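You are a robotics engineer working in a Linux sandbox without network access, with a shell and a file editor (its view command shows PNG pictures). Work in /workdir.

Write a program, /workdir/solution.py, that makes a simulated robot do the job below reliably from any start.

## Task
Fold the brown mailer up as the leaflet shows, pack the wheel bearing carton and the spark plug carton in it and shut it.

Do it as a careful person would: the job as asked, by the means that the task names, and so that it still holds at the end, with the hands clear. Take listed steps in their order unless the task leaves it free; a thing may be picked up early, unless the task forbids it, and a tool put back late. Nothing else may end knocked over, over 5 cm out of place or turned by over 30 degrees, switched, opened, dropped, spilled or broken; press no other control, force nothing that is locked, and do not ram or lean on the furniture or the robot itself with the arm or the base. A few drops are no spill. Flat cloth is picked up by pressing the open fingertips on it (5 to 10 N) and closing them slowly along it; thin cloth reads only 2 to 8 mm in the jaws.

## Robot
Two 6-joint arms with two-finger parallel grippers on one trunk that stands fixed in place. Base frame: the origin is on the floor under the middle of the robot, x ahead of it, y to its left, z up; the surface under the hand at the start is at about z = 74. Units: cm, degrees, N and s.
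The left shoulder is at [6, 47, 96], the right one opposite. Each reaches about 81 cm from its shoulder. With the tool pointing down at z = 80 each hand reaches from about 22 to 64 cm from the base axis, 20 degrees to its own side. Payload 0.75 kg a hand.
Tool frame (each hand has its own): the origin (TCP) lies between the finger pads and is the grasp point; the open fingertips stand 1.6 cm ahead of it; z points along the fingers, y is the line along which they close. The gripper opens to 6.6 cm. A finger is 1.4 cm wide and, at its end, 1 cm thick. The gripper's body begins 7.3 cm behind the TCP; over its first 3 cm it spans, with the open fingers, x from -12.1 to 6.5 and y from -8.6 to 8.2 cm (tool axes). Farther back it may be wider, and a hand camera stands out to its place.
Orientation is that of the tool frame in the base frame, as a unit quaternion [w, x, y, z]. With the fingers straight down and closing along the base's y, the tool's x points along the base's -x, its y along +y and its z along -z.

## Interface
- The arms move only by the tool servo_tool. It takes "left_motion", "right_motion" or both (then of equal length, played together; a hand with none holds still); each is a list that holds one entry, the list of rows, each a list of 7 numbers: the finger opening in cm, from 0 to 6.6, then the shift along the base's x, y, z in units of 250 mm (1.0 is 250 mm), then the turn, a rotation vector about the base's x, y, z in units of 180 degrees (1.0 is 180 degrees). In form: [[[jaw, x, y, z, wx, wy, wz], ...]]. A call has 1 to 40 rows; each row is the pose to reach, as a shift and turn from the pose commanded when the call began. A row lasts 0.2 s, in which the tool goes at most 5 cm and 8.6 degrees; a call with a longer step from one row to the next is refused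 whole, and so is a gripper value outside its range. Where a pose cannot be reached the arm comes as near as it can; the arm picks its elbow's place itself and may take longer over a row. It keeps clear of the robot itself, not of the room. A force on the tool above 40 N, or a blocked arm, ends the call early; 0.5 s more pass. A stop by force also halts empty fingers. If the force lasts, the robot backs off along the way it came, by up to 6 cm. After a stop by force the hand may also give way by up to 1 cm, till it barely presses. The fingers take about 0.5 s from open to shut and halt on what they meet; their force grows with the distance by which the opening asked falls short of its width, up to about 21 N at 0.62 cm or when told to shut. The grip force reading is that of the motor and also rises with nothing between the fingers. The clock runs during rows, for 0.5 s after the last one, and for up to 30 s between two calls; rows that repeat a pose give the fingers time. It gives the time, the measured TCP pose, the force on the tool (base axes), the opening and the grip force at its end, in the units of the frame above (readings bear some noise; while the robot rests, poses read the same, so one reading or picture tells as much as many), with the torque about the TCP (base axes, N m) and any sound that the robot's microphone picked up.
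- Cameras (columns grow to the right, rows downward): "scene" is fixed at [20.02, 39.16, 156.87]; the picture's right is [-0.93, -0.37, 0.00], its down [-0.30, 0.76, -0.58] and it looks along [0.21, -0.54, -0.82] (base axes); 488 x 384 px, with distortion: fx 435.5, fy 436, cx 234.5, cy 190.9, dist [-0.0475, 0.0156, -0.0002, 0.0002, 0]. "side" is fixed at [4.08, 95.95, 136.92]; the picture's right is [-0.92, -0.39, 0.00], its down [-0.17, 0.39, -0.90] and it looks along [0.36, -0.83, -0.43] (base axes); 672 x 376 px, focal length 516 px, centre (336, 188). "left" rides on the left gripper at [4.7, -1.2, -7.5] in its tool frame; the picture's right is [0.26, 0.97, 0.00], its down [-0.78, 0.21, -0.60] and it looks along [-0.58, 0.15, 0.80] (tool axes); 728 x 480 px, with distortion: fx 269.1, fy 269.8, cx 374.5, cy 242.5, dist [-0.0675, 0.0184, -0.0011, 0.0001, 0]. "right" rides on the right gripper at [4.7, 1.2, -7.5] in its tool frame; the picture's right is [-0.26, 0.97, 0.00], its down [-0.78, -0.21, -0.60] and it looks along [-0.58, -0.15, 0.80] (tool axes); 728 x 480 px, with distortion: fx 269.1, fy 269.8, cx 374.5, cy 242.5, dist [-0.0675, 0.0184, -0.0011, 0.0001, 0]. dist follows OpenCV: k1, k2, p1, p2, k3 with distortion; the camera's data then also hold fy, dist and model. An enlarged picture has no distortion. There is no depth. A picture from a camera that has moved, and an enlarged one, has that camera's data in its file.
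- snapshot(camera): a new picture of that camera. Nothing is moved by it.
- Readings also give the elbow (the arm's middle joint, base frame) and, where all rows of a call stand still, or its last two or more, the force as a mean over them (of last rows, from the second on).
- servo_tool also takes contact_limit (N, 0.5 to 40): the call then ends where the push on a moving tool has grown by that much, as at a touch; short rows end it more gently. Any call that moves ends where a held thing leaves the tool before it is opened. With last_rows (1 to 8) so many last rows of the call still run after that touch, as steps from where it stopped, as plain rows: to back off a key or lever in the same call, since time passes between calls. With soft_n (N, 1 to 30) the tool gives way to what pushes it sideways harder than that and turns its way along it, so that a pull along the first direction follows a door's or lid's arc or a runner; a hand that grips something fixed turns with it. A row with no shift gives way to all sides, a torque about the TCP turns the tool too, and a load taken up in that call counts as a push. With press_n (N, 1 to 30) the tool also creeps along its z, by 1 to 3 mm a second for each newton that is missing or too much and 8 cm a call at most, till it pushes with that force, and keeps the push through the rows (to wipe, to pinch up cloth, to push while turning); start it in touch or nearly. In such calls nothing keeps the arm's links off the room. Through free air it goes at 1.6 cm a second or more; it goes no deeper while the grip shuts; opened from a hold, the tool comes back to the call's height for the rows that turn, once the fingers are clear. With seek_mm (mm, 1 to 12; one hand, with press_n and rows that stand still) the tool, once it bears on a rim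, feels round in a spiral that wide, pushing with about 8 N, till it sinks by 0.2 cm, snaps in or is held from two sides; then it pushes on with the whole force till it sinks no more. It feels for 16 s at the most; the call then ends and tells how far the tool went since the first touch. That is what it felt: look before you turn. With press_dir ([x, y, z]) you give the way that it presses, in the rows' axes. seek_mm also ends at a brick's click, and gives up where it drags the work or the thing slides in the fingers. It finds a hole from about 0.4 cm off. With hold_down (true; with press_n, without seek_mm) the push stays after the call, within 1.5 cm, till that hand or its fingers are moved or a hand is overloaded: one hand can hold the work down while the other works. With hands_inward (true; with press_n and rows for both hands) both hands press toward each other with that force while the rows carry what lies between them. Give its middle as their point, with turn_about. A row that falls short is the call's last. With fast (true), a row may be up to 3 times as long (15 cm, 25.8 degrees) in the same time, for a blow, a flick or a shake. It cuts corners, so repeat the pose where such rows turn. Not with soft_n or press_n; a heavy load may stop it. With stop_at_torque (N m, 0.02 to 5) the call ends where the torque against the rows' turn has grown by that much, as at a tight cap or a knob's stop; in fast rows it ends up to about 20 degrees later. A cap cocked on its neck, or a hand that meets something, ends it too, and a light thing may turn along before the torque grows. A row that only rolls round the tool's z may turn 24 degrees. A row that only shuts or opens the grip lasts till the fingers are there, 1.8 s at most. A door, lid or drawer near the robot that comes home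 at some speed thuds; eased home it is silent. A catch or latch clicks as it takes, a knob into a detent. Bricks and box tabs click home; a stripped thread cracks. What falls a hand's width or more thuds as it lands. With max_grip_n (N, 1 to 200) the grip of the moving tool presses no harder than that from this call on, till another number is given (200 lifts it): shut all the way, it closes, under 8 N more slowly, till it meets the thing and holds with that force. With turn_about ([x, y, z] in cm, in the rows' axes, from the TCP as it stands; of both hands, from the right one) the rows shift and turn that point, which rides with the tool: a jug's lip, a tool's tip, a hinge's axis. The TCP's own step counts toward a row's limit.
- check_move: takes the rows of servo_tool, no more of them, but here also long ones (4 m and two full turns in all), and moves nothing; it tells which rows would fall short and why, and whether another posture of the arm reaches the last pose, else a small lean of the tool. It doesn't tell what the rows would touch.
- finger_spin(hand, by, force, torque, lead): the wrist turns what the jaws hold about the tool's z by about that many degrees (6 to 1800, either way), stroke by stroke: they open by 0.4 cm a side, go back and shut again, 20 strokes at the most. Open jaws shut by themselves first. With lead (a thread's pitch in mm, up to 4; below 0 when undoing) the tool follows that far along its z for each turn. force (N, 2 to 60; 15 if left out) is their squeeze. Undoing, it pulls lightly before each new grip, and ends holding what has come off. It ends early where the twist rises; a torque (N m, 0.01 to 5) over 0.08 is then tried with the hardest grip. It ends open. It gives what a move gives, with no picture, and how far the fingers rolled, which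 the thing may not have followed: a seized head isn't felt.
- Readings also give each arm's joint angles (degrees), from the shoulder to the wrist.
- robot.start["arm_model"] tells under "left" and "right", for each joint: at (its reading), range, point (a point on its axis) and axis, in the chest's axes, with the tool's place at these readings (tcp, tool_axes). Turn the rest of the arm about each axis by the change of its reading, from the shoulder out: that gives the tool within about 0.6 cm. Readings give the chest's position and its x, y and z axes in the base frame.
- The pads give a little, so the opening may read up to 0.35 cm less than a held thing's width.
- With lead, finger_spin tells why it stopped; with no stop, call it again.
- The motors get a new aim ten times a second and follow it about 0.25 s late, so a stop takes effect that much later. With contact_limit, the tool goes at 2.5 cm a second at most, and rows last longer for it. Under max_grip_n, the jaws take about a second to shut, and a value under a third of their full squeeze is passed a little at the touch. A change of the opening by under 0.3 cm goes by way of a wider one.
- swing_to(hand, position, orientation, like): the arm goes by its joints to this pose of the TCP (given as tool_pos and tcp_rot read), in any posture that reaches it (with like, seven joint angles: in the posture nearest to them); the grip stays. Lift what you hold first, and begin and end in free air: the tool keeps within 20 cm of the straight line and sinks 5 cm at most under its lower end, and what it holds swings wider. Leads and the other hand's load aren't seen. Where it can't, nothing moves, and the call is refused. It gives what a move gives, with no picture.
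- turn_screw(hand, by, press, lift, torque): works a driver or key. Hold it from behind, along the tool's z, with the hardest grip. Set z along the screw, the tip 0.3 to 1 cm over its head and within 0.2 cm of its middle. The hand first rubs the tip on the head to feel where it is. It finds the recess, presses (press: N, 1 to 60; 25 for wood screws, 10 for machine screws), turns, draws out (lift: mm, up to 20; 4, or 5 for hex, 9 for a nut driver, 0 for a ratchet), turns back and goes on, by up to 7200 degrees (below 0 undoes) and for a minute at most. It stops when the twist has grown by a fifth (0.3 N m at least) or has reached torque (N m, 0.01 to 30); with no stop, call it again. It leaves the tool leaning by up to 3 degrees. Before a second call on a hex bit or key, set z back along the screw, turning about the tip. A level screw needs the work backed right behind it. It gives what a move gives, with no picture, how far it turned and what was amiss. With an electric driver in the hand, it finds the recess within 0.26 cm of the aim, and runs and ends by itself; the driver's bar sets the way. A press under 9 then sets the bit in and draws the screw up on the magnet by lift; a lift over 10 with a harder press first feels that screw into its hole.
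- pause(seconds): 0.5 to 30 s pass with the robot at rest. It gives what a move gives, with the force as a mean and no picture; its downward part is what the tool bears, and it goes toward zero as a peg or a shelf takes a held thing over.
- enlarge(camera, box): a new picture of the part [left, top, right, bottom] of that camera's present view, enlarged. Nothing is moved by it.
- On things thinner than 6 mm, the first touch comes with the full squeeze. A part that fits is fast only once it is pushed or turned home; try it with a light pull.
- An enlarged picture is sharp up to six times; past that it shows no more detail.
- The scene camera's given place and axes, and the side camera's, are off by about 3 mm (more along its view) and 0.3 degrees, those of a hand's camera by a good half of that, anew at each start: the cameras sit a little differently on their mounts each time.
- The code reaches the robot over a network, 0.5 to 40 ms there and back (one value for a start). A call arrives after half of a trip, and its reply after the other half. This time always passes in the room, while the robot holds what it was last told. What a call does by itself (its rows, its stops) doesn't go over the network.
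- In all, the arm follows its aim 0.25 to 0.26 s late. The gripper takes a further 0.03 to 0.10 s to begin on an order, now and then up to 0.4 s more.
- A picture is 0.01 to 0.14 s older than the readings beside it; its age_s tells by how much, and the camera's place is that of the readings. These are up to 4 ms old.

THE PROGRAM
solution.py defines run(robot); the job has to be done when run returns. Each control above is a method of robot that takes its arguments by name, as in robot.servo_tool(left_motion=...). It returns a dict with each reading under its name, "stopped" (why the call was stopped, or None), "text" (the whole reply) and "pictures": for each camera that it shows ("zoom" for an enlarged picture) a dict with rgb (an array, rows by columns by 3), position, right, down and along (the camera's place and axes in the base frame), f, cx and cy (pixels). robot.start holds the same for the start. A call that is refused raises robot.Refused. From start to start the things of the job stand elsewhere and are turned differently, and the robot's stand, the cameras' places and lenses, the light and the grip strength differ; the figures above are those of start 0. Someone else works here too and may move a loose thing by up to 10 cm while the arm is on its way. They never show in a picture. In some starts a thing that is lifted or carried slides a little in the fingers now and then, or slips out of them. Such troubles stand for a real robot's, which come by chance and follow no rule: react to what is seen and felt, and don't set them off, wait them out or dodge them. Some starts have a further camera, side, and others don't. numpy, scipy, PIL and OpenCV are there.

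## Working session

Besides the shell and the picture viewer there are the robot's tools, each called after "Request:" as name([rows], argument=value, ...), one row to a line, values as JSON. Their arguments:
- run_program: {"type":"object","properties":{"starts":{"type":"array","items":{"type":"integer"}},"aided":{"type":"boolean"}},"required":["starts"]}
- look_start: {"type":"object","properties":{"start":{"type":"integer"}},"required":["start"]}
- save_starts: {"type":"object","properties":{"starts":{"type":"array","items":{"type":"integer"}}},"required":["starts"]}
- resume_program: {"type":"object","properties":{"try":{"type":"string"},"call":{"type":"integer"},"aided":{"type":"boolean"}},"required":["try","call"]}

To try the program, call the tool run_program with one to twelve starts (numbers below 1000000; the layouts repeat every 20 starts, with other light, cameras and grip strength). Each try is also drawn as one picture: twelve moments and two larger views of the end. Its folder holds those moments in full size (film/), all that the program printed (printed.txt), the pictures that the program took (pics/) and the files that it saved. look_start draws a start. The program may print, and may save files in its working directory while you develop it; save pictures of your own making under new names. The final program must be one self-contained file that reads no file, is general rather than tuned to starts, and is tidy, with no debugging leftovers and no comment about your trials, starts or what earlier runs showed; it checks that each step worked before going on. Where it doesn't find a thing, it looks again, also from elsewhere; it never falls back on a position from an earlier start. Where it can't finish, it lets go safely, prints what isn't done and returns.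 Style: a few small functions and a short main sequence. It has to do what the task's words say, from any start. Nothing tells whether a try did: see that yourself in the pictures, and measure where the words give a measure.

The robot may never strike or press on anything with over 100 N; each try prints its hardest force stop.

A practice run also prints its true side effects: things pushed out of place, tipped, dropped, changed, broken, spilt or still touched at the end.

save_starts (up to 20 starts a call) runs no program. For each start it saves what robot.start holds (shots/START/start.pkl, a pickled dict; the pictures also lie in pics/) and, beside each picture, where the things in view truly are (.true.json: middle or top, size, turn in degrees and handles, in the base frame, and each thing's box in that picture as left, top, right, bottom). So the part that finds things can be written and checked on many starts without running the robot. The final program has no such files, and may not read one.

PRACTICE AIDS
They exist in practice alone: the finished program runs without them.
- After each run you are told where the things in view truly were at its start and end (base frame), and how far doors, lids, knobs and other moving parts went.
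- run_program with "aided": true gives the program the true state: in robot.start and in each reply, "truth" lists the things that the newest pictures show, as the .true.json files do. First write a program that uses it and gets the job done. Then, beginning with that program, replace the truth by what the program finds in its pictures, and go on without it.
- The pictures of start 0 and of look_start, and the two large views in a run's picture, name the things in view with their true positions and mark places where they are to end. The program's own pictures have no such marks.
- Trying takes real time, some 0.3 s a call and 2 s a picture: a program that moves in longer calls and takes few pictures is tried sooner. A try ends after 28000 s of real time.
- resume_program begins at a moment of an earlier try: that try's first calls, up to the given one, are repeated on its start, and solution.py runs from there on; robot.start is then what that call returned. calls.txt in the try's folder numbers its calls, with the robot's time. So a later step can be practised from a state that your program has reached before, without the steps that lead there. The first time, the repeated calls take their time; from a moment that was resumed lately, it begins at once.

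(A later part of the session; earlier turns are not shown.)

```bash
cd /workdir && cat src/e_steps.py src/f_main.py
```

```text
# Getting ready

def survey(cell, box):
    """Find the blank, and learn from pictures of it how far the arms and the cameras are off."""
    for arm in cell.arm.values():
        arm.watch()
    views = cell.views()
    box.state, seen = find_blank(views)
    if seen < .25:
        raise Failed('the mailer was not found')
    middle = np.clip(box.at(0, 3.5), [35, -3, TABLE], [40, 3, TABLE])
    for s, arm in cell.arm.items():
        for x, y, z, lean, roll in ((-4, 8, 8, -8, -80), (6, 0, 9, 25, -60), (0, -5, 14, 35, 20), (7, 6, 15, 10, 80), (-5, 2, 8, 20, 100)):
            p = middle + [x, -s * y, z]
            arm.travel(p, natural(arm.hand, p, lean) @ rz(s * roll), 6.6)
            views.append(cell.view(arm.hand))
        arm.watch()
    box.state, agreement = calibrate(views + cell.views(box.at(0, 3.5)), box.state, cell.cal)
    report('survey', seen, agreement, box.state['x'], box.state['y'], box.state['yaw'], cell.cal)  #dev
    for arm in cell.arm.values():
        arm.reset()
    if agreement < .7:
        raise Failed('the pictures of the blank do not agree')


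# The cartons

def gap(points, carton):
    """The least distance of points from a carton's footprint."""
    local = abs((points - carton.middle) @ rz(carton.yaw)) - A(carton.size) / 2
    return norm(np.maximum(local[..., :2], 0)).min()


def best_grasp(carton, others, target, choices):
    """Cost, grasp pose and the pose that sets the carton down at target; choices are tool axes for the latter."""
    length, width, _ = carton.size
    finger = A([(x, y * side, 0) for x in (-1, 1) for y in (width / 2, width / 2 + 2.2) for side in (-1, 1)])
    options = []
    turns, shifts = (range(0, 360, 90), [0]) if length == width else ((0, 180), (0, -length / 4, length / 4))
    for axes, turn, shift, height in product(choices, turns, shifts, (.45, .9)):
        heading = np.degrees(np.arctan2(-axes[0, 1], axes[1, 1]))
        offset = A([shift, 0, height + .7 * bulge(axes)])
        grasp = carton.middle + rz(carton.yaw + turn) @ offset, rz(carton.yaw + turn - heading) @ axes
        rest = target + rz(heading) @ offset, axes
        room = min([gap(grasp[0] + finger @ rz(carton.yaw + turn).T, other) for other in others] + [.6])
        options.append((strain('right', *grasp) + strain('right', *rest) + 2 * (1 + axes[2, 2]) + abs(shift) / 4 + height - 20 * room, grasp, rest))
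    return min(options, key=lambda option: option[0])


def find_cartons(views):
    found = {name: find_carton(views, *looks) for name, looks in CARTONS.items()}
    return {name: carton for name, carton in found.items() if carton}


def look_for(cell, name):
    """The cartons that are seen from above the table's right side, the named one among them."""
    for x, y in ((42, -30), (32, -24), (50, -24), (40, -38)):
        cell.right.travel(A([x, y, TABLE + 23]), frame(-UP, [0, -1, 0]), 6.6, 23)
        cartons = find_cartons(cell.views(A([x, y + 6, TABLE]), 22, ['right']))
        if name in cartons:
            return cartons
    raise Failed(f'the {name} was not found')


def pick(cell, cartons, name, target, choices):
    """Grip and lift a carton; returns the pose that sets it down."""
    arm, carton = cell.right, cartons[name]
    others = [other for key, other in cartons.items() if key != name]
    for _ in range(4):
        _, (p, R), rest = best_grasp(carton, others, target, choices)
        arm.travel(p + 7 * UP, R, 6.6, 8)
        planned, carton = carton, find_carton(cell.views(p, 14, ['right']), *CARTONS[name], carton.middle)
        if norm(carton.middle - planned.middle) < 1.5:
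            _, (p, R), rest = best_grasp(carton, others, target, choices)
            arm.travel(p + 3 * UP, R, min(carton.size[1] + 2.2, 6.6))
            arm.reach(p)
            arm.load = carton.size[1], p, R
            arm.grip(0)
            arm.go(p + 3 * UP, step=.7)
            report('gripped', name, arm.opening)  #dev
            check_grip(arm)
            return rest
    raise Failed(f'the {name} keeps moving')


def check_grip(arm):
    if abs(arm.opening - arm.load[0]) > .6:
        raise Failed('the carton is not in the fingers')


def set_down(arm, p, play):
    """Lower the carton to p and open the fingers by play."""
    arm.go(p, step=.7)
    arm.grip(min(arm.load[0] + play, 6.6))
    arm.load = None


def set_aside(cell, box, name):
    """Put a carton where the mailer will not touch it."""
    arm, blank, cartons = cell.right, in_room(box.state, EDGE), look_for(cell, name)
    size = cartons[name].size
    spots = [A([x, -27, TABLE + .1]) for x in ((28, 55, 47) if size[0] < 5 else (47, 55, 29))]

    def room(spot):
        rim = A([spot + [x * size[0] / 2, y * (size[1] / 2 + 2), 0] for x in (-1, -.5, 0, .5, 1) for y in (-1, 0, 1)])
        return min([gap(blank, Carton(spot, 0, size)), 1.5] + [gap(rim, other) for key, other in cartons.items() if key != name])

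    choices = [ry(lean) @ frame(-UP, [x, 0, 0]) for lean in range(-30, 31, 10) for x in (-1, 1)]
    p, R = pick(cell, cartons, name, max(spots, key=room), choices)
    arm.travel(p + 2.5 * UP, R, 0, 3.5)
    check_grip(arm)
    set_down(arm, p, 2)
    arm.go(p + 7 * UP)


def packed(cell, box, name):
    for arm in cell.arm.values():
        arm.watch()
    return box.holds(spot_carton(cell.views(box.at(0, 0), 14), *CARTONS[name]))


def pack(cell, box, name):
    """Set a carton into the mailer, with the hand leaning clear of the open lid."""
    arm, long = cell.right, CARTONS[name][0][0] > 5
    centre(cell, box)
    if packed(cell, box, name):
        return
    u, v, z, turn, tilt = (-2.4, 1.7, 2.1, 4, [29, 0, 0]) if long else (4.2, -.6, 1.1, 0, [0, -18, 0])
    R = rz(turn) @ (frame(box.way(-.15, 0, -1), box.way(1, 0, 0)) if long else frame(box.way(0, .2, -1), box.way(0, 1, 0)))
    p, R = pick(cell, look_for(cell, name), name, box.at(u, v, z), [R])
    R, before = rot(rz(box['yaw']) @ tilt) @ R, box.panel('base')
    arm.go(A([arm.goal[0][0], -28, TABLE + 5]), A([31, -28, TABLE + 5]), step=3)
    arm.travel(box.at(22, -6, 8.5), R, 0)
    if box.look() > 4:
        raise Failed('the mailer has been moved')
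    shift = box.panel('base') @ np.linalg.inv(before)
    p, R = apply(shift, p), shift[:3, :3] @ R
    above = p + (7.4 - z) * UP - box.way(0, 1, 0) * (2.6 if long else 1.2)
    arm.go((above, R))
    check_grip(arm)
    set_down(arm, p, .5)
    peek('placed')  #dev
    arm.go(above, above + box.way(1, -.3, .3) * 14, step=1.5)
    arm.watch()
    box.look()
    if not packed(cell, box, name):
        raise Failed(f'the {name} is not in the mailer')


# The flat blank

def hold(arm, box, u, v, depth, R, over=5):
    """Press the card on the table with the shut fingertips."""
    for _ in range(3):
        arm.travel(box.at(u, v, 3.5), R, 0, over)
        if box.look() < 1:
            return arm.touch(box.at(u, v, THICK + bulge(R)), depth)
    raise Failed('the mailer keeps moving')


def drag_plan(box, turn):
    """For each hand, the fingertip's poses that drag the blank to the middle and turn it."""
    start, end = box.at(0, 3.5, THICK), HOME + [3.5, 0, THICK]
    panel, spots = map(A, zip(*[(i, [*(.5 * A(corner) + (np.min(outline, 0) + np.max(outline, 0)) / 4), 0])
                                for i, (*_, outline) in enumerate(PANELS.values()) for corner in outline[::2] if ' top' not in [*PANELS][i]]))
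    spots = [spot * [1, 1, 0] + start[2] * UP for spot in in_room(box.state, spots, panel) if spot[2] < TABLE + .3]
    tracks = [A([start + t * (end - start) + rz(turn * t) @ (spot - start) for t in np.linspace(0, 1, 7)]) for spot in spots]

    def way(hand, track):
        axes = [natural(hand, p, np.interp(norm((p - shoulder(hand))[:2]), (48, 62), (0, 16))) for p in track]
        poses = [(p + bulge(R) * UP, R, 0) for p, R in zip(track, axes)]
        return track, poses, max(strain(hand, p, R) for p, R, _ in poses) + max(abs(track[:, 1]).max() - 19, 26 - track[:, 0].min(), 0)

    def cost(pair):
        (left, _, a), (right, _, b) = pair
        return a + b + 3 * max(24 - (left - right)[:, 1].min(), 0) + .01 * norm(left[3] + right[3] - 2 * end)

    return [poses for _, poses, _ in min(product(*([way(hand, track) for track in tracks] for hand in SIDE)), key=cost)]


def align(cell, box, tolerance=2):
    """Drag the blank with two fingertips until it lies square before the robot, the lid away from it."""
    def raised(poses, height):
        return {arm: [(p + height * UP, R, 0) for p, R, _ in way[poses]] for arm, way in zip(cell.arm.values(), ways)}

    box.look()
    for _ in range(14):
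        turn = wrap(HEADING - box['yaw'])
        if abs(turn) < 4 * tolerance and norm(box.at(0, 0) - HOME) < tolerance:
            return
        turn /= abs(turn) // 45 + 1
        ways = drag_plan(box, turn)
        cell.move(raised(slice(1), 4 + 4 * (box['front'] > 20)), step=3.5)
        if box.look() > 1:
            continue
        cell.move(raised(slice(1), 1), step=.7)
        cell.move(raised(slice(1), -.65), step=.5, touching=True)
        for arm, way in zip(cell.arm.values(), ways):
            arm.height = np.clip(arm.height + way[0][0][2] - arm.pose()[0][2], -.5, .5)
        cell.move(raised(slice(None), -.65), step=.8, touching=True)
        cell.move(raised(slice(6, 7), 8))
        x, y, _ = HOME + [3.5, 0, 0] - 3.5 * rz(turn) @ box.way(0, 1, 0)
        box.look(x=x, y=y, yaw=box['yaw'] + turn)
        report('heights', cell.left.height, cell.right.height)  #dev
    raise Failed('the blank does not follow the fingers')


def scoop(hinge, out, axes, angle, radius, tilt, jaw):
    """The pose whose outer finger lies against a flap that is raised by angle about hinge."""
    (c, s), turn = cs(angle), rot(np.cross(UP, out) * tilt)
    return hinge + radius * (c * out + s * UP) + (s * THICK * out - jaw * turn @ out) / 2, turn @ axes, jaw


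def bend_handle(cell, box):
    """Bend the lid's right wing up a little: it is the only handle that the flat blank offers."""
    arm = cell.right
    hold(cell.left, box, -7, 15.5, 1.1, natural('left', box.at(-7, 15.5), 24))
    axes = rot(box.way(1, 0, 0) * 6) @ frame(-UP, box.way(0, -1, 0))
    box.look()
    for squeeze in (.7, .9, .6, .8) * 2:
        edge = partial(scoop, box.at(7.77, 15.8, .07), box.way(1, 0, 0), axes)
        p, R, _ = edge(0, 5.65, 3, 6.6)
        arm.travel(p + 3 * UP, R, 6.6, 5)
        arm.touch(p, .15)
        arm.work(*[edge(-2.2, 5.05 - squeeze, 3, 5)] * 2)
        arm.work(*[edge(angle, 5.05 - squeeze, 3 + min(angle, 50) / 4, 5) for angle in (2, 5, 9, *range(15, 86, 10))])
        p, R, _ = edge(51, 6.55, 12, 5)
        arm.go((p, R), (p + 5 * UP, R, 6.6))
        box.look({'right wing': 36})
        if box['right wing'] > 25:
            return
    box.require('right wing', 25)


def handle_pose(box, back, wing, jaw, tip=0):
    """The pose that pinches the right wing, at these angles and with the blank tipped about the front crease."""
    (c, s), crease, tipping = cs(np.interp(back + tip, (10, 100), (0, 26))), box.at(0, -4.6), rot(box.way(1, 0, 0) * tip)
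    T = hom(crease - tipping @ crease, tipping) @ box.panel('right wing', {'right wing': wing}, back=back, lid=0)
    return apply(T, [10.2, 15.3, 0]), T[:3, :3] @ frame([-c, -s, 0], [0, 1, 0]), jaw


def take_handle(arm, box):
    p, R, _ = handle_pose(box, box['back'], max(box['right wing'], 45 - box['back']), 3)
    arm.travel(p - 5 * R[:, 2], R, 3, 10)
    arm.reach(p)
    arm.work((p, R, .2))


def loosen_front(cell, box):
    """Tip the blank about its front crease, so that the front wall stands off the table."""
    arm = cell.right
    if box['front'] > 6:
        return
    if box['right wing'] < 25:
        bend_handle(cell, box)
    hold(cell.left, box, 1, -6, .9, natural('left', box.at(1, -6), 15))
    take_handle(arm, box)
    arm.work(*[handle_pose(box, 0, 45, .2, tip) for tip in (*range(5, 51, 5), 40, 30, 20)], step=2)
    arm.withdraw(5)
    cell.left.go(cell.left.goal[0] + 9 * UP, step=3)
    arm.watch()
    box.look(front=15)
    box.require('front', 6)


def raise_front(cell, box):
    """Scoop the front wall up, pinch it and bend it far enough to stay upright."""
    def axes(lean):
        return rot(-out * lean) @ frame(-UP, box.way(-1, 0, 0))

    def under(angle, radius, jaw):
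        return scoop(hinge, out, axes(np.interp(angle, (10, 60), (0, 15))), angle, radius, np.interp(angle, (0, 50), (8, 18)), jaw)

    def pinch(angle, jaw=0):
        return *scoop(hinge, out, axes(np.interp(angle, (90, 140), (15, 28))), angle, 3.8, 90 - angle, 0)[:2], jaw

    align(cell, box)
    loosen_front(cell, box)
    left, arm = cell.left, cell.right
    hold(left, box, -.5, 1, 1.1, frame(box.way(.85, 0, -1), box.way(-1, -.1, 0)), 8)
    hinge, out = box.at(4.2, -4.6, .08), box.way(0, -1, 0)
    if box['front'] < 45:
        p, R, _ = under(2.5, 6.75, 6)
        arm.travel(p + 3 * UP, R, 6, 8)
        arm.go(p, step=.7)
        arm.work(under(3.3, 5.25, 5))
        arm.work(*[under(angle, 4.65, np.interp(angle, (20, 40), (5, 3))) for angle in (10, 15, 20, 30, 40, 50, 60, 68)])
    else:
        p, R, _ = pinch(box['front'])
        arm.travel(p - 4 * R[:, 2], R, 3, 9)
        arm.reach(p)
    arm.work(pinch(72, 1.5), pinch(72), pinch(72), step=.7)
    peek('pinched', False)  #dev
    left.go(left.goal[0] + box.way(-.5, 0, 1) * 3, box.at(-18, 0, 10))
    arm.work(*[pinch(angle) for angle in (80, 90, 100, 110, 120, 130, 141)], step=.8)
    peek('top')  #dev
    cell.wait(15)
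    arm.work(*[pinch(angle) for angle in (130, 120, 105, 88)], step=1)
    arm.withdraw(5)
    for arm in cell.arm.values():
        arm.watch()
    box.look(front=85)
    box.require('front', 80, 96)


def against(T, u, v, R):
    """The pose with the shut fingertips on the outer face of a panel."""
    return apply(T, [u, v, 0]) - T[:3, 2] * (THICK / 2 + bulge(R, T[:3, 2])), R, 0


def raise_back(cell, box):
    """Swing the back wall up by the handle, then press it far enough to stay upright."""
    def swung(angle, jaw):
        return handle_pose(box, angle, np.interp(angle, (0, 30, 140), (45, 45, -12)), jaw)

    def pressed(angle):
        R = rot(box.way(-1, 0, 0) * 35) @ rot(box.way(0, -1, 0) * 35) @ frame(-UP, box.way(0, -1, 0))
        return against(box.panel('back', back=angle), -3, 9.6, R)

    left, arm = cell.left, cell.right
    (align if box['back'] < 20 else centre)(cell, box)
    if box['back'] < 20 and box['right wing'] < 25:
        bend_handle(cell, box)
    hold(left, box, -1.5, -.5, .8, frame(box.way(.2, .3, -1), box.way(.4, 1, 0)), 10)
    take_handle(arm, box)
    arm.work(*[swung(angle, .2) for angle in np.r_[box['back'] + 5:100:5, 100]], swung(100, 0), step=2)
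    left.go(left.goal[0] + box.way(-.2, -.2, 1) * 7, box.at(-22, -4, 14))
    left.watch()
    arm.work(*[swung(angle, 0) for angle in range(105, 141, 5)], step=2)
    box.look({'right wing': -11}, back=134, lid=7)
    box.require('back', 120)
    p, R, _ = pressed(box['back'])
    left.turn_aside(R, 0)
    left.go(box.at(-22, 9, 9), p + box.way(0, 1, .6) * 4, step=3)
    left.go(p, step=.7)
    left.work(pressed(140), pressed(148), step=.4)
    peek('both')  #dev
    arm.withdraw(6, 4)
    left.work(pressed(154), pressed(159), step=.4)
    peek('pressed')  #dev
    cell.wait(30)
    left.work(*[pressed(angle) for angle in (150, 135, 120, 105, 90, 80)], step=.6)
    left.go(box.at(-6, 8.5, 6.5), box.at(-22, 9, 10))
    for arm in cell.arm.values():
        arm.watch()
    box.look({'right wing': 0}, back=90, lid=0)
    box.require('back', 82, 102)


# The standing mailer

def release(cell, box):
    """Let go of the front wall."""
    if box.holder:
        arm, box.holder = cell.arm[box.holder], 0
        arm.work(arm.goal[0] + .5 * UP)
        arm.withdraw(5)
        arm.watch()
        box.look()


def clamp(cell, box, s):
    """Hold the mailer by its front wall with the hand of side s, where the other hand can work on it."""
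    def pose(front):
        R = rot(box.way(1, 0, 0) * tilt) @ frame(box.way(-.53 * s, 0, -.85), box.way(-s, 0, 0))
        return apply(box.panel('front', front=front), [5 * s, -8.7, 0]), R

    if box.holder == s:
        return
    release(cell, box)
    arm, tilt = cell.arm[s], 7 if min(box['left top'], box['right top']) > 70 else 3
    arm.turn_aside(pose(90)[1], 3)
    for _ in range(3):
        p, R = pose(box['front'])
        arm.travel(p - 4 * R[:, 2], R, 3, 10)
        if box.look() < 1:
            break
    arm.reach(*pose(box['front']))
    arm.work((None, None, 0), pose(90 - tilt), step=2)
    box.holder, home, turn = s, A([37.5, -1.5 - 2.5 * s, TABLE]), rz(HEADING - box['yaw'])
    p, R = arm.goal
    arm.work((home + turn @ (p - box.at(0, 0)), turn @ R), step=.7, turn=3)
    arm.work(arm.goal[0] - .7 * UP)
    if box.look(x=home[0], y=home[1], yaw=HEADING, front=90 - tilt) > 1.5:
        raise Failed('the front wall is not in the fingers')


def centre(cell, box):
    """Leave the mailer standing free before the robot."""
    if norm(box.at(0, 0) - [37.5, 0, TABLE]) > 3 or abs(wrap(box['yaw'] - HEADING)) > 8:
        release(cell, box)
        clamp(cell, box, -1)
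    release(cell, box)


def fold_ear(cell, box, s, f):
    """Push the front (f = -1) or back ear of a side round with a fingertip, far enough to stay square."""
    def pose(angle):
        c, n = cs(np.interp(angle, (30, 110), (0, 22)))
        R, (c, n) = frame(box.way(-s * c, n, -np.interp(angle, (0, 70), (1, .76))), -UP), cs(angle)
        behind = box.way(s * n, f * c, 0)
        return box.at(s * (8.34 + 3 * c), f * (4.6 - 3 * n), 2.3) + behind * (bulge(R, behind) + .03), R, 0

    clamp(cell, box, -s)
    arm, (p, R, _) = cell.arm[s], pose(-30)
    ear, top = (f'{HAND[s]} front ear', 145) if f < 0 else (f'{HAND[s]} back ear', 153)
    arm.turn_aside(R, 0)
    arm.travel(p + box.way(s, 0, 1) * 6, R, 0, 8)
    arm.go(p, step=1.5)
    arm.work(*[pose(angle) for angle in (*range(-10, top, 20), top)], step=.6)
    cell.wait(15)
    arm.go(pose(120), pose(85), (box.at(s * 16, 0, 7), pose(100)[1]))
    arm.watch()
    box.look({ear: 90})
    if ear_stands_out(cell.view(arm.hand), box.state, ear):
        box.state[ear] = min(box[ear], 45)
    box.require(ear, 70)


def raise_side(cell, box, s):
    """Lift the mailer a little, slip a finger under a side wall and bend it up."""
    def under(angle, radius):
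        return scoop(box.at(s * 8.58, -2), box.way(s, 0, 0), frame(-UP, box.way(0, -1, 0)), angle, radius, 30, 5)

    clamp(cell, box, -s)
    arm, holder = cell.arm[s], cell.arm[-s]
    low, (p, R, _) = holder.goal[0], under(3.3, 14)
    arm.turn_aside(R, 5)
    arm.travel(p + 3 * UP, R, 5, 9)
    cell.move({holder: [low + 2.7 * UP], arm: [p]}, step=.7, touching=True)
    arm.work(under(4, 11.1))
    cell.move({holder: [low], arm: [under(12, 10.6)]}, step=.5, touching=True)
    arm.work(*[under(*way) for way in ((25, 9.8), (35, 9.2), (50, 8.5), (65, 8), (85, 7.7))], step=.55)
    cell.wait(10)
    arm.go(*[under(*way) for way in ((70, 8), (45, 9), (30, 13.5), (40, 18))])
    arm.watch()
    box.look({f'{HAND[s]} outer': 46})
    box.require(f'{HAND[s]} outer', 30)


def astride(box, s, u, height, jaw, **angles):
    """The pose astride a side of the lid: its front finger at u and height before the lid's inner face."""
    T = box.panel('lid', angles)
    return apply(T, [s * u, 15.2, height - jaw / 2]), T[:3, :3] @ frame([-.906 * s, -.423, 0], [0, -1, 0]), jaw


def straighten(cell, box, s):
    """Push the back wall upright: if it leans, its ears stand in the way of the side walls' tops."""
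    arm = cell.arm[s]
    for _ in range(3):
        p, R, _ = astride(box, s, 10.5, -3.5, 0)
        arm.turn_aside(R, 0)
        arm.travel(p + box.way(s, 0, 0) * 7, R, 0, 12)
        arm.go(p, step=1.5)
        arm.work(astride(box, s, 10.5, -.6, 0, back=92, lid=0))
        peek('pushed')  #dev
        cell.wait(3)
        arm.work((p, R), step=.25)
        peek('released')  #dev
        arm.go(p + box.way(s, 0, 0) * 7)
        arm.watch()
        box.look(back=87)
        if box['back'] > 84:
            return


def side_pose(box, s, u, z, tilt, jaw):
    """The pose over a side wall with the inner finger's pad at u and z."""
    c, n = cs(tilt)
    R = rot(box.way(1, 0, 0) * 12) @ frame(box.way(-s * n, 0, -c), box.way(0, 1, 0))
    return box.at(s * u, -1.5, z) + box.way(s * c, 0, -n) * jaw / 2, R, jaw


def latch(cell, box, s):
    """Pinch the doubled side wall and draw it down until its tab clicks home."""
    arm, pose, clicks = cell.arm[s], partial(side_pose, box, s), cell.clicks
    for force, depth in ((12, .6), (20, .2)):
        arm.work(*[pose(8.33, 2.4, 0, 0)] * 3, max_grip_n=200)
        with suppress(Failed):
            arm.work(*[pose(8.33, 2.4, 0, 0)] * 2, pose(8.33, depth, 0, 0), step=.3, max_grip_n=force)
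        peek(f'down {force}')  #dev
        if cell.clicks > clicks:
            break
        arm.work(pose(7.2, 1, 0, 1.5), pose(7.2, 2.4, 0, 1.5))
    arm.go(pose(7, 2, 0, 3), pose(7, 8.5, 0, 3), max_grip_n=200)
    return cell.clicks > clicks


def press_top(cell, box, s):
    arm, clicks = cell.arm[s], cell.clicks
    for v in (.5, -2):
        p, R = box.at(s * 8.33, v, 6.1), rot(box.way(1, 0, 0) * 22) @ frame(-UP, box.way(0, 1, 0))
        arm.go((p + 2.5 * UP, R, 0), (p + 2.5 * UP, R, 0), p + .7 * UP)
        arm.work(p - 1.3 * UP, step=.3)
        peek('top pressed')  #dev
        arm.go(p + 2.5 * UP)
        if cell.clicks > clicks:
            return True


def side_way(box, s):
    """The side_pose points that lead to the pinch, for a wall that is closed, half rolled or still straight."""
    outer, top, inner = (box[f'{HAND[s]} {name}'] for name in ('outer', 'top', 'inner'))
    if outer > 75 and top + inner > 60:
        way = [(4.25, 9, 0, 5.5), (4.25, 4.5, 0, 5.5)]
    elif top + inner > 60:
        way = [(11, 7.2, 20, 6.6), (8, 7, 23, 6.6), (6.3, 6.9, 26, 6.6), (4.8, 6.8, 26, 4.5), (4.4, 5.4, 15, 4.5)]
    else:
        way = [(19, 6, 15, 0), (15, 6, 17, 0), (11.5, 7.7, 20, 0), (8.5, 8.5, 22, 0), (7, 8.7, 24, 1.5),
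               (6.3, 8.4, 25, 3), (5.4, 7.6, 26, 4.5), (4.8, 6.8, 26, 4.5), (4.4, 5.4, 15, 4.5)]
    return way + [(4.25, 4, 0, 4.5), (4.75, 3.4, 0, 4), (5.25, 3, 0, 3.5), (5.75, 2.6, 0, 3), (6.25, 2.4, 0, 2.5), (7.2, 2.4, 0, 1.5)]


def roll_side(cell, box, s):
    """Fold a side wall's top and inner wall over the ears, and latch them."""
    arm, names = cell.arm[s], [f'{HAND[s]} {name}' for name in ('outer', 'top', 'inner')]
    clicks = box.clicks_before.setdefault(s, cell.clicks)
    if cell.clicks == clicks or box[names[0]] < 80:
        clamp(cell, box, -s)
        straighten(cell, box, s)
        (p, R, jaw), *way = (side_pose(box, s, *point) for point in side_way(box, s))
        arm.turn_aside(R, jaw)
        arm.travel(p + box.way(s, 0, 1) * 4, R, jaw, 12)
        peek('before')  #dev
        arm.go(p, step=1.5)
        arm.work(*way, step=.55)
        latch(cell, box, s) or press_top(cell, box, s)
        arm.go(box.at(s * 18, -5, 12))
        arm.watch()
    box.look(dict.fromkeys(names, 90))
    box.require(names[0], 80)
    if cell.clicks == clicks:
        raise Failed('the tab has not clicked home')


def fold_tuck(cell, box, s):
    """Pinch the tuck flap and bend it toward the mailer."""
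    def pose(angle, jaw=0):
        T = box.panel('tuck', tuck=angle)
        return apply(T, [s * 4.6, 22, 0]), T[:3, :3] @ frame([-.927 * s, -.375, 0], [0, 1, 0]), jaw

    clamp(cell, box, -s)
    arm, (p, R, _) = cell.arm[s], pose(box['tuck'])
    arm.turn_aside(R, 4)
    arm.travel(p - 6 * R[:, 2] + box.way(s, 0, 0) * 6, R, 4, 16)
    arm.go(p - 6 * R[:, 2])
    arm.reach(p)
    arm.grip(0)
    arm.work(*[pose(angle) for angle in (*np.r_[box['tuck'] + 10:100:10], 100, 85, 70, 55)], step=.7)
    arm.withdraw(7)
    arm.watch()
    box.look(tuck=50)
    box.require('tuck', 35)


def fold_wing(cell, box, s):
    """Push a wing round and squeeze it against the lid, far enough to stay square."""
    clamp(cell, box, -s)
    arm, pose, wing = cell.arm[s], partial(astride, box, s), f'{HAND[s]} wing'
    upright = partial(pose, back=88, lid=2)
    p, R, _ = pose(12, -3.5, 1)
    arm.turn_aside(R, 1)
    arm.travel(p + box.way(s, 0, 0) * 6, R, 1, 12)
    arm.go(p, step=1.5)
    way = [(11.6, -.5, 2), (11, 1.2, 4), (9.8, 2.4, 5.5), (8.3, 3, 6), (6.5, 3.1, 5), (5, 3, 3.8), (2.6, 2.9, 3.2), (2.2, 2.3, 2.4), (2.2, 2.3, 2.4)]
    arm.work(*[upright(*point) for point in way], step=.6)
    peek('squeezed')  #dev
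    cell.wait(15)
    arm.go(*[upright(2.6, height, height + .4) for height in (3, 3.8, 4.6, 5.4, 6.2)], upright(16, 6.2, 6.6), step=1)
    arm.watch()
    box.look({wing: 90})
    box.require(wing, 82)


def on_tuck(box, lid, tuck, jaw=3.9):
    """The pose with the front finger on the tuck flap and the rear one over the lid; lid counts from upright."""
    T, lean = box.panel('tuck', lid=lid + 90 - box['back'], tuck=tuck), rot(box.way(1, 0, 0) * np.interp(lid, (40, 65), (0, 16)))
    R = lean @ frame(box.way(.4, 0, -1), box.way(-1, 0, 0))
    return apply(T, [0, 22.45, 0]) - T[:3, 2] * (THICK / 2 + .6 * abs(T[:3, 2] @ R[:, 0])) + lean @ box.way(0, 1, 0) * jaw / 2, R, jaw


def on_lid(box, lid, jaw=6.6):
    """The pose with the rear finger on the middle of the lid and the front one clear of the front wall."""
    p = apply(box.panel('lid', lid=lid + 90 - box['back']), [0, 15.05, -THICK / 2])
    lean = rot(box.way(1, 0, 0) * np.interp(jaw, (3.9, 5.7), (16, 0)))
    return p + .25 * UP - lean @ box.way(0, 1, 0) * jaw / 2, lean @ frame(box.way(.4, 0, -1), box.way(-1, 0, 0)), jaw


def tuck_in(cell, box):
    """Bring the lid down with the tuck flap curled behind the front wall; the other hand keeps the mailer from sliding."""
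    centre(cell, box)
    left, right = cell.left, cell.right
    p, R, jaw = on_tuck(box, box['back'] + box['lid'] - 90, box['tuck'])
    left.turn_aside(R, jaw)
    left.travel(p + 2.5 * UP, R, jaw, 22)
    left.work(*[on_tuck(box, *way) for way in ((0, 60), (2, 75), (8, 85), (20, 90), (32, 94))])
    box.look(lid=125 - box['back'], tuck=90)
    box.require('lid', 22)
    p, R, _ = against(box.panel('back'), .5, 8.8, frame(box.way(-.7, -.25, -.67), box.way(0, 1, 0)) @ rz(-35))
    right.turn_aside(R, 0)
    right.travel(p + box.way(1, .6, .6) * 7, R, 0, 12)
    right.go(p + box.way(0, 1, 0) * 1.2, p, step=.7)
    for ways in (((36, 99), (41, 106), (46, 112)), ((53, 118), (60, 119), (66, 116))):
        left.work(*[on_tuck(box, *way) for way in ways], step=.4)
        peek(str(ways[-1]))  #dev
    left.work(*[on_lid(box, *way) for way in np.linspace((73, 3.9), (83, 6.6), 7)], step=.3)
    peek('83')  #dev
    right.go(p + box.way(0, 1, 0), p + box.way(1, .6, .6) * 7, step=1)
    right.watch()


def shut(cell, box):
    """Tuck the flap in and press the lid home."""
    left = cell.left
    if box['lid'] < 45:
        tuck_in(cell, box)
    else:
        p, R, jaw = on_lid(box, box['back'] + box['lid'] - 90)
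        left.turn_aside(R, jaw)
        left.travel(p + 2 * UP, R, jaw, 12)
    left.work(on_lid(box, 90), on_lid(box, 96), step=.3)
    peek('pressed')  #dev
    cell.wait(20)
    left.go(left.goal[0] + 4 * UP, step=.7)
    left.watch()
    cell.wait(5)
    box.look(lid=90, tuck=90)
    box.require('lid', 82)


# The job

def let_go(cell, box):
    """Put back a held carton, free both hands, bring them to the side and look at what there is."""
    box.holder = 0
    for arm in cell.arm.values():
        with suppress(Failed):
            if arm.load and arm.opening > 1.5:
                _, p, R = arm.load
                arm.travel(A([31, -28, TABLE + 8]), arm.goal[1], 0, 9)
                arm.travel(p + 3 * UP, R, 0, 5)
                set_down(arm, p, 2)
        arm.load = None
        for _ in range(3):
            with suppress(Failed):
                if norm(arm.goal[0] - arm.aside) > .1:
                    arm.withdraw(6, min(arm.opening + 2.5, 6.6))
                    arm.go(np.r_[arm.goal[0][:2], max(arm.goal[0][2], TABLE + 10 + 12 * (box.state.get('back', 0) > 30))], max_grip_n=200)
                arm.watch()
                break
    with suppress(Failed):
        if box.state:
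            box.look_around()


STEPS = [(survey,), *((set_aside, name) for name in CARTONS), (align, .8),
         (raise_front,), (raise_back,), *((fold_ear, s, f) for s in (1, -1) for f in (-1, 1)),
         (raise_side, -1), (roll_side, -1), (raise_side, 1), (roll_side, 1),
         *((pack, name) for name in CARTONS),
         (fold_tuck, -1), (fold_wing, -1), (fold_wing, 1), (shut,)]


def run(robot):
    cell = Cell(robot)
    box = Mailer(cell)
    for number, (step, *arguments) in enumerate(STEPS):
        for _ in range(5):
            try:
                step(cell, box, *arguments)
                break
            except Failed as trouble:
                print(f'{step.__name__} {arguments}: {trouble}')
                let_go(cell, box)
        else:
            print('Not done:', ', '.join(f'{step.__name__} {arguments}' for step, *arguments in STEPS[number:]))
            return
    print('The mailer is packed and shut.')
```

```bash
cd /workdir && cat dev2/hooks.py dev2/force.py dev2/vt.py dev2/dry.py mk.sh pr.sh odd.sh; cat dev2/logs.py dev2/ed.py; nproc; ls
```

```text
# ---- development hooks
import pickle, base64, time
from scipy.optimize import least_squares
np.set_printoptions(precision=2, suppress=True, linewidth=250)
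TRUE_NAMES = {'front wall': 'front', 'back wall': 'back', 'lid': 'lid', 'tuck flap': 'tuck'}
MID = {'front': (0, -4.6), 'back': (0, 4.6), 'lid': (0, 10.5), 'tuck': (0, 19.46)}
for s, k in HAND.items():
    TRUE_NAMES.update({f'{k} {a}': f'{k} {b}' for a, b in (('outer wall', 'outer'), ('wall top', 'top'), ('inner wall', 'inner'), ('front ear', 'front ear'), ('back ear', 'back ear'), ('lid wing', 'wing'))})
    MID.update({k + ' outer': (8.58 * s, 0), k + ' top': (14.47 * s, 0), k + ' inner': (14.96 * s, 0), k + ' front ear': (8.34 * s, -7.59), k + ' back ear': (8.34 * s, 7.6), k + ' wing': (7.77 * s, 14.88)})
def short(k): return ''.join(w[0].upper() if w in SIDE else w[:1] if len(k.split()) == 3 else w[:3] for w in k.split()) if ' ' in k else k
def true_state(tr, prior):
    st = dict(prior); piv = []; fresh = set()
    if 'brown mailer' in tr:
        m = tr['brown mailer']; st.update(x=m['centre'][0], y=m['centre'][1], yaw=prior['yaw'] + wrap(m['yaw'] - prior['yaw']))
    for n, t in tr.items():
        k = TRUE_NAMES.get(n[13:])
        if k: st[k] = t['now']; piv.append((k, t['pivot'])); fresh.add(k)
    def f(x):
        M = place({**st, 'x': x[0], 'y': x[1], 'yaw': x[2]})
        return np.r_[x[0] - st['x'], x[1] - st['y'], (x[2] - st['yaw']) * .1, np.ravel([apply(M[k], [*MID[k], 0])[:2] - p[:2] for k, p in piv])]
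    x = least_squares(f, [st['x'], st['y'], st['yaw']], loss='cauchy', f_scale=.1).x
    st.update(x=x[0], y=x[1], yaw=x[2]); return st, fresh
class D: cell = box = None; truth = {}; pics = 0; calls = 0; log = []; views = []; step = ''; shown = {}; offset = np.zeros(3); allt = {}; AIDED = True; RESUME = None; STOP = 99
def report(*a): print('  #', *[round(x, 2) if isinstance(x, float) else x for x in a])
_call = Cell.call
def call(self, control, **kw):
    D.cell = self; D.calls += 1
    r = _call(self, control, **kw); D.truth.update(t := {t['name']: t for t in r.get('truth', [])}); D.allt.update(t)
    if control in ('snapshot', 'enlarge'):
        pic = r['pictures']['zoom' if control == 'enlarge' else kw['camera']]
        D.views.append((kw['camera'], D.pics, {k: v for k, v in pic.items() if k != 'rgb'}, {k: v for k, v in r.items() if k not in ('text', 'pictures', 'truth')})); D.pics += 1
    else:
        odd = [l[:260] for l in r['text'].split('\n') if l.strip() and not l.startswith(('t:', 'left_', 'right_', 'chest', 'truth', 'stops so far')) and 'joints allow a turn' not in l]
        if odd: print('  TEXT t%.0f' % r['t'], odd)
    return r
Cell.call = call
def show(tag, st, more=''):
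    ch = {k: v for k, v in st.items() if abs(v - D.shown.get(k, 0)) > (.3 if k in 'xy' else 1.9 if k == 'yaw' else 4)}; D.shown.update(ch); c = D.cell
    arms = ' '.join('%s%.1f/%.0fN/j%.1f' % (a.hand[0], norm(a.goal[0] - a.pose()[0]), norm(c.reply[a.hand + '_force']), a.opening) for a in c.arm.values() if norm(a.goal[0] - a.aside) > .1)
    print(f"  {tag} t{c.reply['t']:.0f} [{arms}]", ' '.join(f'{short(k)}={v:.1f}' if k in 'xy' else f'{short(k)}={v:.0f}' for k, v in ch.items()), more)
def record(kind, **kw):
    D.log.append(dict(kind=kind, step=D.step, t=D.cell.reply['t'], views=D.views, cal=dict(D.cell.cal), holder=D.box.holder, cartons={k: v for k, v in D.allt.items() if k in CARTONS}, **kw)); D.views = []
def peek(tag, picture=True):
    if not D.AIDED: return show(tag, {})
    D.truth = {}; D.views = []
    if picture:
        for cam in D.cell.fixed: D.cell.view(cam, D.box.at(0, 2, 5), 14)
    else: D.cell.view('right')
    st, fresh = true_state(D.truth, D.box.state); show('.' + tag, {k: st[k] for k in (*fresh, 'x', 'y', 'yaw')})
    record('peek', tag=tag, true=st, fresh=fresh)
_measure = Mailer.measure
def logged_measure(self, views, changed):
    expected = dict(self.state); t0 = time.process_time()
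    st, ag = measure(views, self.state, self.cell.cal, changed); t0 = time.process_time() - t0
    true, fresh, err = {}, (), ''
    if D.AIDED:
        true, fresh = true_state(D.truth, st); e = {k: st[k] - true[k] for k in st}; e['x'] -= D.offset[0]; e['y'] -= D.offset[1]
        err = ' '.join(['e%.1f,%.1f,%.0f' % (e['x'], e['y'], e['yaw'])] * int(np.hypot(e['x'], e['y']) > .35 or abs(e['yaw']) > 2) + ['!%s=%.0f' % (short(k), true[k]) for k in fresh if abs(e[k]) > (7 if k[-3:] not in ('top', 'ner') else 20)])
    show('look a%.0f' % (ag * 100), st, err)
    D.views = D.views[-len(views):]; record('look', expected=expected, changed=list(changed), found=st, true=true, fresh=fresh); D.truth = {}
    if ag < .55: raise Failed('the mailer is not seen well enough')
    self.state = st
_find_carton = find_carton
def find_carton(views, size, tint, *a):
    c = _find_carton(views, size, tint, *a); name = [k for k, v in CARTONS.items() if v[0] == size][0]; t = D.allt.get(name)
    if c and t: print('  carton', name[:5], c.middle[:2], 'err', c.middle[:2] - t['centre'][:2] - D.offset[:2], round(wrap(c.yaw - t['yaw'], 90 if size[0] < 5 else 180)), 'z', t['centre'][2], t.get('tilt') or '')
    else: print('  carton', name[:5], c and c.middle[:2], t and t['centre'])
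    keep = D.views[-len(views):]; D.views = keep; record('cartons', name=name, found=c and tuple(c), state=dict(D.box.state)); D.views = list(keep)
    return c
_calibrate = calibrate
def calibrate(views, state, cal):
    st, ag = _calibrate(views, state, cal); record('survey', state=dict(st))
    if D.AIDED:
        true = true_state(D.allt, st)[0]; D.offset = A([st[k] - true[k] for k in ('x', 'y', 'yaw')]); print('  survey error', D.offset)
    return st, ag
_views = Cell.views
def fresh_views(self, *a, **k):
    D.truth = {}; return _views(self, *a, **k)
Cell.views = fresh_views; Mailer.measure = logged_measure
def wrap_step(i, f):
    def g(cell, box, *a):
        D.cell, D.box, D.step = cell, box, f'{f.__name__}{list(a)}'
        if D.RESUME:
            d = pickle.loads(base64.b64decode(D.RESUME))
            if i < d['next']: return
            for s, arm in cell.arm.items(): arm.__dict__.update(d['arms'][s])
            cell.cal.update(d['cal']); cell.fixed = {k: {**v, 'rgb': np.zeros(v['rgb'], np.uint8)} for k, v in d['fixed'].items()}
            box.__dict__.update(d['box']); D.calls = d['calls']; D.offset = d['offset']; D.allt = d['allt']; D.RESUME = None
        if i >= D.STOP: return
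        D.allt.update({t['name']: t for t in cell.robot.start.get('truth', []) if t['name'] not in D.allt})
        print('=====', i, D.step, 'call', D.calls, 't%.0f' % cell.reply['t'])
        try: f(cell, box, *a)
        finally: pickle.dump(D.log, open('log.pkl', 'wb'))
        pickle.dump(dict(next=i + 1, calls=D.calls, offset=D.offset, allt=D.allt, cal=cell.cal, box={k: v for k, v in box.__dict__.items() if k != 'cell'},
                         arms={s: {k: v for k, v in a.__dict__.items() if k != 'cell'} for s, a in cell.arm.items()},
                         fixed={k: {**v, 'rgb': v['rgb'].shape} for k, v in cell.fixed.items()}), open(f'mark{i + 1}.pkl', 'wb'))
    g.__name__ = f.__name__
    return g
STEPS = [(wrap_step(i, f), *a) for i, (f, *a) in enumerate(STEPS)]
_run = run
def run(robot):
    try: _run(robot)
    except Exception:
        import traceback; print(traceback.format_exc())
    print(' \n' * 1200)
_straighten, _latch, FORCED = straighten, latch, set()
def mode(): return int(abs(D.cell.robot.start['left_force'][0]) * 10 + abs(D.cell.robot.start['right_force'][1]) * 10 + .01) % 3
def straighten(cell, box, s):
    if mode() == 1 and s == -1 and s not in FORCED: FORCED.add(s); print('FORCED no straightening'); return
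    _straighten(cell, box, s)
_side_way = side_way
def side_way(box, s):
    w = _side_way(box, s); print('  # way', len(w))
    return w[:10] if mode() == 2 and s not in FORCED else w
def latch(cell, box, s):
    if mode() == 2 and s not in FORCED: FORCED.add(s); raise Failed('FORCED abort')
    return _latch(cell, box, s)
exec(open('/workdir/logs.py').read())
import multiprocessing as mp
def short(k): return ''.join(w[0].upper() if w in SIDE else w[:1] if len(k.split()) == 3 else w[:3] for w in k.split()) if ' ' in k else k
def one(a):
    run,i=a; L,fs=load(run); r=L[i]; vs=views_of(r,fs)
    off=r['true'].copy()
    exp=dict(r['expected'])
    for k in ('front','back'):
        if k not in r['changed']: exp[k]=r['true'][k] if k in r['fresh'] else exp[k]
    s0=search(vs,exp,r['changed'])
    st,ag=measure(vs,exp,r['cal'],r['changed'])
    return run,i,r['step'],ag,exp,s0,st,r['true'],r['fresh'],r['holder']
if __name__=='__main__':
    jobs=[]
    for run in sys.argv[1].split(','):
        run='049_start'+run if len(run)<3 else run
        L,fs=load(run); jobs+=[(run,i) for i,r in enumerate(L) if r['kind']=='look' and (len(sys.argv)<3 or re.search(sys.argv[2],r['step']))]
    with mp.Pool(os.cpu_count()) as p: R=p.map(one,jobs)
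    for run,i,step,ag,exp,s0,st,tr,fresh,h in R:
        bad=[k for k in CREASES if abs(st[k]-tr[k])>(6 if k[-3:] not in ('top','ner') else 20) and k in fresh]
        if bad: print(run[-2:],i,step[:14],h,'ag%.2f'%ag,'%.1f %.1f'%(st['x']-tr['x'],st['y']-tr['y']),' '.join('%s:%d>%d>%d(%d)'%(short(k),exp[k],s0[k],st[k],tr[k]) for k in bad))
    print(len(R))
import sys,glob,json
exec(open('/workdir/solution.py').read())
def shot(n):
    st=pickle.load(open(f'/workdir/shots/{n}/start.pkl','rb')); tr={}
    for f in glob.glob(f'/workdir/shots/{n}/pics/*.true.json'): tr.update({k['name']:k for k in json.load(open(f))['things']})
    return st,tr
GRID=np.stack(np.meshgrid(*[np.linspace(0,1,4)]*3),-1).reshape(-1,3)
def hand_points(p,R,jaw,which=slice(None)):
    B=hand_boxes(jaw)[which]; return (B[:,None,:,0]+GRID*(B[:,None,:,1]-B[:,None,:,0])).reshape(-1,3)@R.T+p
def hand_dist(P,p,R,jaw,which=slice(None)):
    B=hand_boxes(jaw)[which]; Q=(P-p)@R; d=np.maximum(B[None,:,:,0]-Q[:,None],Q[:,None]-B[None,:,:,1])
    return (norm(np.maximum(d,0))+np.minimum(d.max(2),0)).min(0)
G=np.stack(np.meshgrid(np.arange(-21,21,1.),np.arange(-11,25,1.)),-1).reshape(-1,2)
FP=[(i,(*g,0)) for i,k in enumerate(PANELS) for g in G if cv2.pointPolygonTest(A(PANELS[k][3],'f'),tuple(map(float,g)),False)>0]
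PP=np.r_[EDGE_PANEL,[f[0] for f in FP]]; PT=np.r_[EDGE,[f[1] for f in FP]]; NAMES=list(PANELS)
def move(cell,paths,step=2,turn=6.5,touching=False,**o):
    length=max(map(len,paths.values())); plans=dict(zip(paths,subdivide([a.complete(p,length) for a,p in paths.items()],step,turn)))
    n=len(next(iter(plans.values()))); bad={}
    def low(k,v):
        if v<bad.get(k,(1,))[0]: bad[k]=(v,i+1)
    room=in_room(D.box.state,PT,PP) if D.box.state else None
    for i in range(n):
        P={a:plans[a][i] if a in plans else (*a.goal,a.jaw) for a in cell.arm.values()}; L,R=P.values()
        low('hands',min(hand_dist(hand_points(*L),*R).min(),hand_dist(hand_points(*R),*L).min()))
        for a in plans:
            h=a.hand[0]; Q=hand_points(*P[a],[0,1,2,3,4,8,12]); low(h+'table',Q[:,2].min()-TABLE); low(h+'plat',np.maximum(Q[:,0]-18,Q[:,2]-83.5).min())
            Q=hand_points(*P[a]); low(h+'shirt',np.maximum(23-Q[:,1],Q[:,2]-80).min())
            q=inverse(a.hand,*P[a][:2]); Dd=norm(stretch(a.hand,*P[a][:2]))
            low(h+'D',(60.2-Dd)*2+.5); low(h+'J6lo',q[4]/12); low(h+'J6hi',(126-q[4])/3); low(h+'J7',(175-abs(q[5]))/4); low(h+'J5',(175-abs(q[3]))/10); low(h+'J2',(70-q[1])/2)
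            if room is not None:
                d=hand_dist(room,*P[a],slice(5)) if 0 else None
                for nm,w,m in (('',slice(5),.5),('f:',slice(5,13),.9)):
                    if nm and (touching or step<1.6) and 'pack' not in D.step: continue
                    B=hand_boxes(P[a][2])[w]; Q=(room-P[a][0])@P[a][1]; d=np.maximum(B[None,:,:,0]-Q[:,None],Q[:,None]-B[None,:,:,1]); d=(norm(np.maximum(d,0))+np.minimum(d.max(2),0)).min(1)
                    low(h+' '+nm+short(NAMES[PP[d.argmin()]]),d.min()+m)
    if bad:
        import inspect; fr=[f for f in inspect.stack() if f.function not in('move','go','work','travel','reach','grip','<module>','<listcomp>','g','run')]
        print('   !!','<'.join(f'{f.function}:{f.lineno}' for f in fr[:2]),' '.join('%s %.1f@%d/%d'%(k,v,i,n) for k,(v,i) in bad.items()))
    for a,pl in plans.items(): a.goal=pl[-1][:2]; a.jaw=pl[-1][2]; a.opening=max(a.jaw,0); a.joints=inverse(a.hand,*a.goal)
    cell.reply['t']+=n*.2+.5
Cell.move=move
def wait(c,s): c.reply['t']+=s
Cell.wait=wait; Cell.view=lambda *a,**k:None; peek=lambda *a:None; report=lambda *a:None; check_grip=lambda *a:None
st,tr=shot(int(sys.argv[1]))
def measure(b,*a): D.pics+=1
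Mailer.measure=measure
find_blank=lambda v:(true_state(tr,dict(dict.fromkeys(CREASES,0.),yaw=0))[0],1); calibrate=lambda v,s,c:(s,1)
CAR={n:Carton(A([*tr[n]['centre'][:2],TABLE]),tr[n]['yaw'],CARTONS[n][0]) for n in CARTONS}
find_carton=lambda v,size,tint,*a:[c for c in CAR.values() if c.size==size][0]; spot_carton=lambda *a:find_carton(*a).middle; ear_stands_out=lambda *a:False
_pick=pick
def pick(cell,cartons,name,target,choices):
    p,R=_pick(cell,cartons,name,target,choices); CAR[name]=Carton(target*[1,1,0]+TABLE*UP,np.degrees(np.arctan2(-R[0,1],R[1,1])),CARTONS[name][0]); print('   to',target,R[:,2],p); return p,R
latch0=latch
TRY=[0]
def latch(c,b,s):
    latch0(c,b,s); TRY[0]+=1
    if len(sys.argv)>3 and TRY[0]%3: return False
    c.clicks+=1; return True
_sw=side_way
def side_way(b,s):
    if len(sys.argv)>3 and TRY[0]%3==2: b.state.update({HAND[s]+' '+k:50 for k in ('outer','top','inner')})
    return _sw(b,s)
class Fake: start=st
import os; os.chdir('/tmp')
if len(sys.argv)>2: D.STOP=int(sys.argv[2])
_run(Fake); print('looks',D.pics,'t',st['t'])
#!/bin/bash
# [X="aided extra"] mk.sh [run mark]
cd /workdir; (cat src/*.py dev2/hooks.py; for f in ${X-aided}; do cat dev2/$f.py; done
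if [ -n "$1" ]; then echo "D.RESUME='$(base64 -w0 $(ls -d runs/$1*)/mark$2.pkl)'"; python3 -c "
import pickle,sys;print('call',pickle.load(open('$(ls -d runs/$1*)/mark$2.pkl','rb'))['calls'],file=sys.stderr)"; fi) > solution.py; python3 -m py_compile solution.py
#!/bin/bash
# pr.sh runprefix : printed text without blanks
for d in /workdir/runs/$1*; do echo "######## $(basename $d)"; grep -v '^ *$' $d/printed.txt | cut -c1-${W-260}; done
#!/bin/bash
# odd.sh runprefix : failures, odd replies, vision errors
for d in /workdir/runs/$1*; do echo "## $(basename $d)"; grep -v '^ *$' $d/printed.txt | awk '/^=====/{s=$2; next} /heard: click/{next} /^[A-Za-z]|TEXT|!|None/{print s":"$0}' | grep -v "^17:.*$2" | sed -E 's/ +/ /g; s/\[[lr][^]]*\]//; s/\[\]//' | cut -c1-${W-150} | head -${N-12}; done
2
__pycache__
d.sh
dev
dev2
dry.py
ed.py
geo.py
lib.py
logs.py
mk.sh
mont.py
odd.sh
p.sh
pics
plot.py
pr.sh
q.sh
r.sh
rect.py
runs
shots
solution.py
src
start0
t.py
top.py
top2.pycat: dev2/logs.py: No such file or directory
cat: dev2/ed.py: No such file or directory
```

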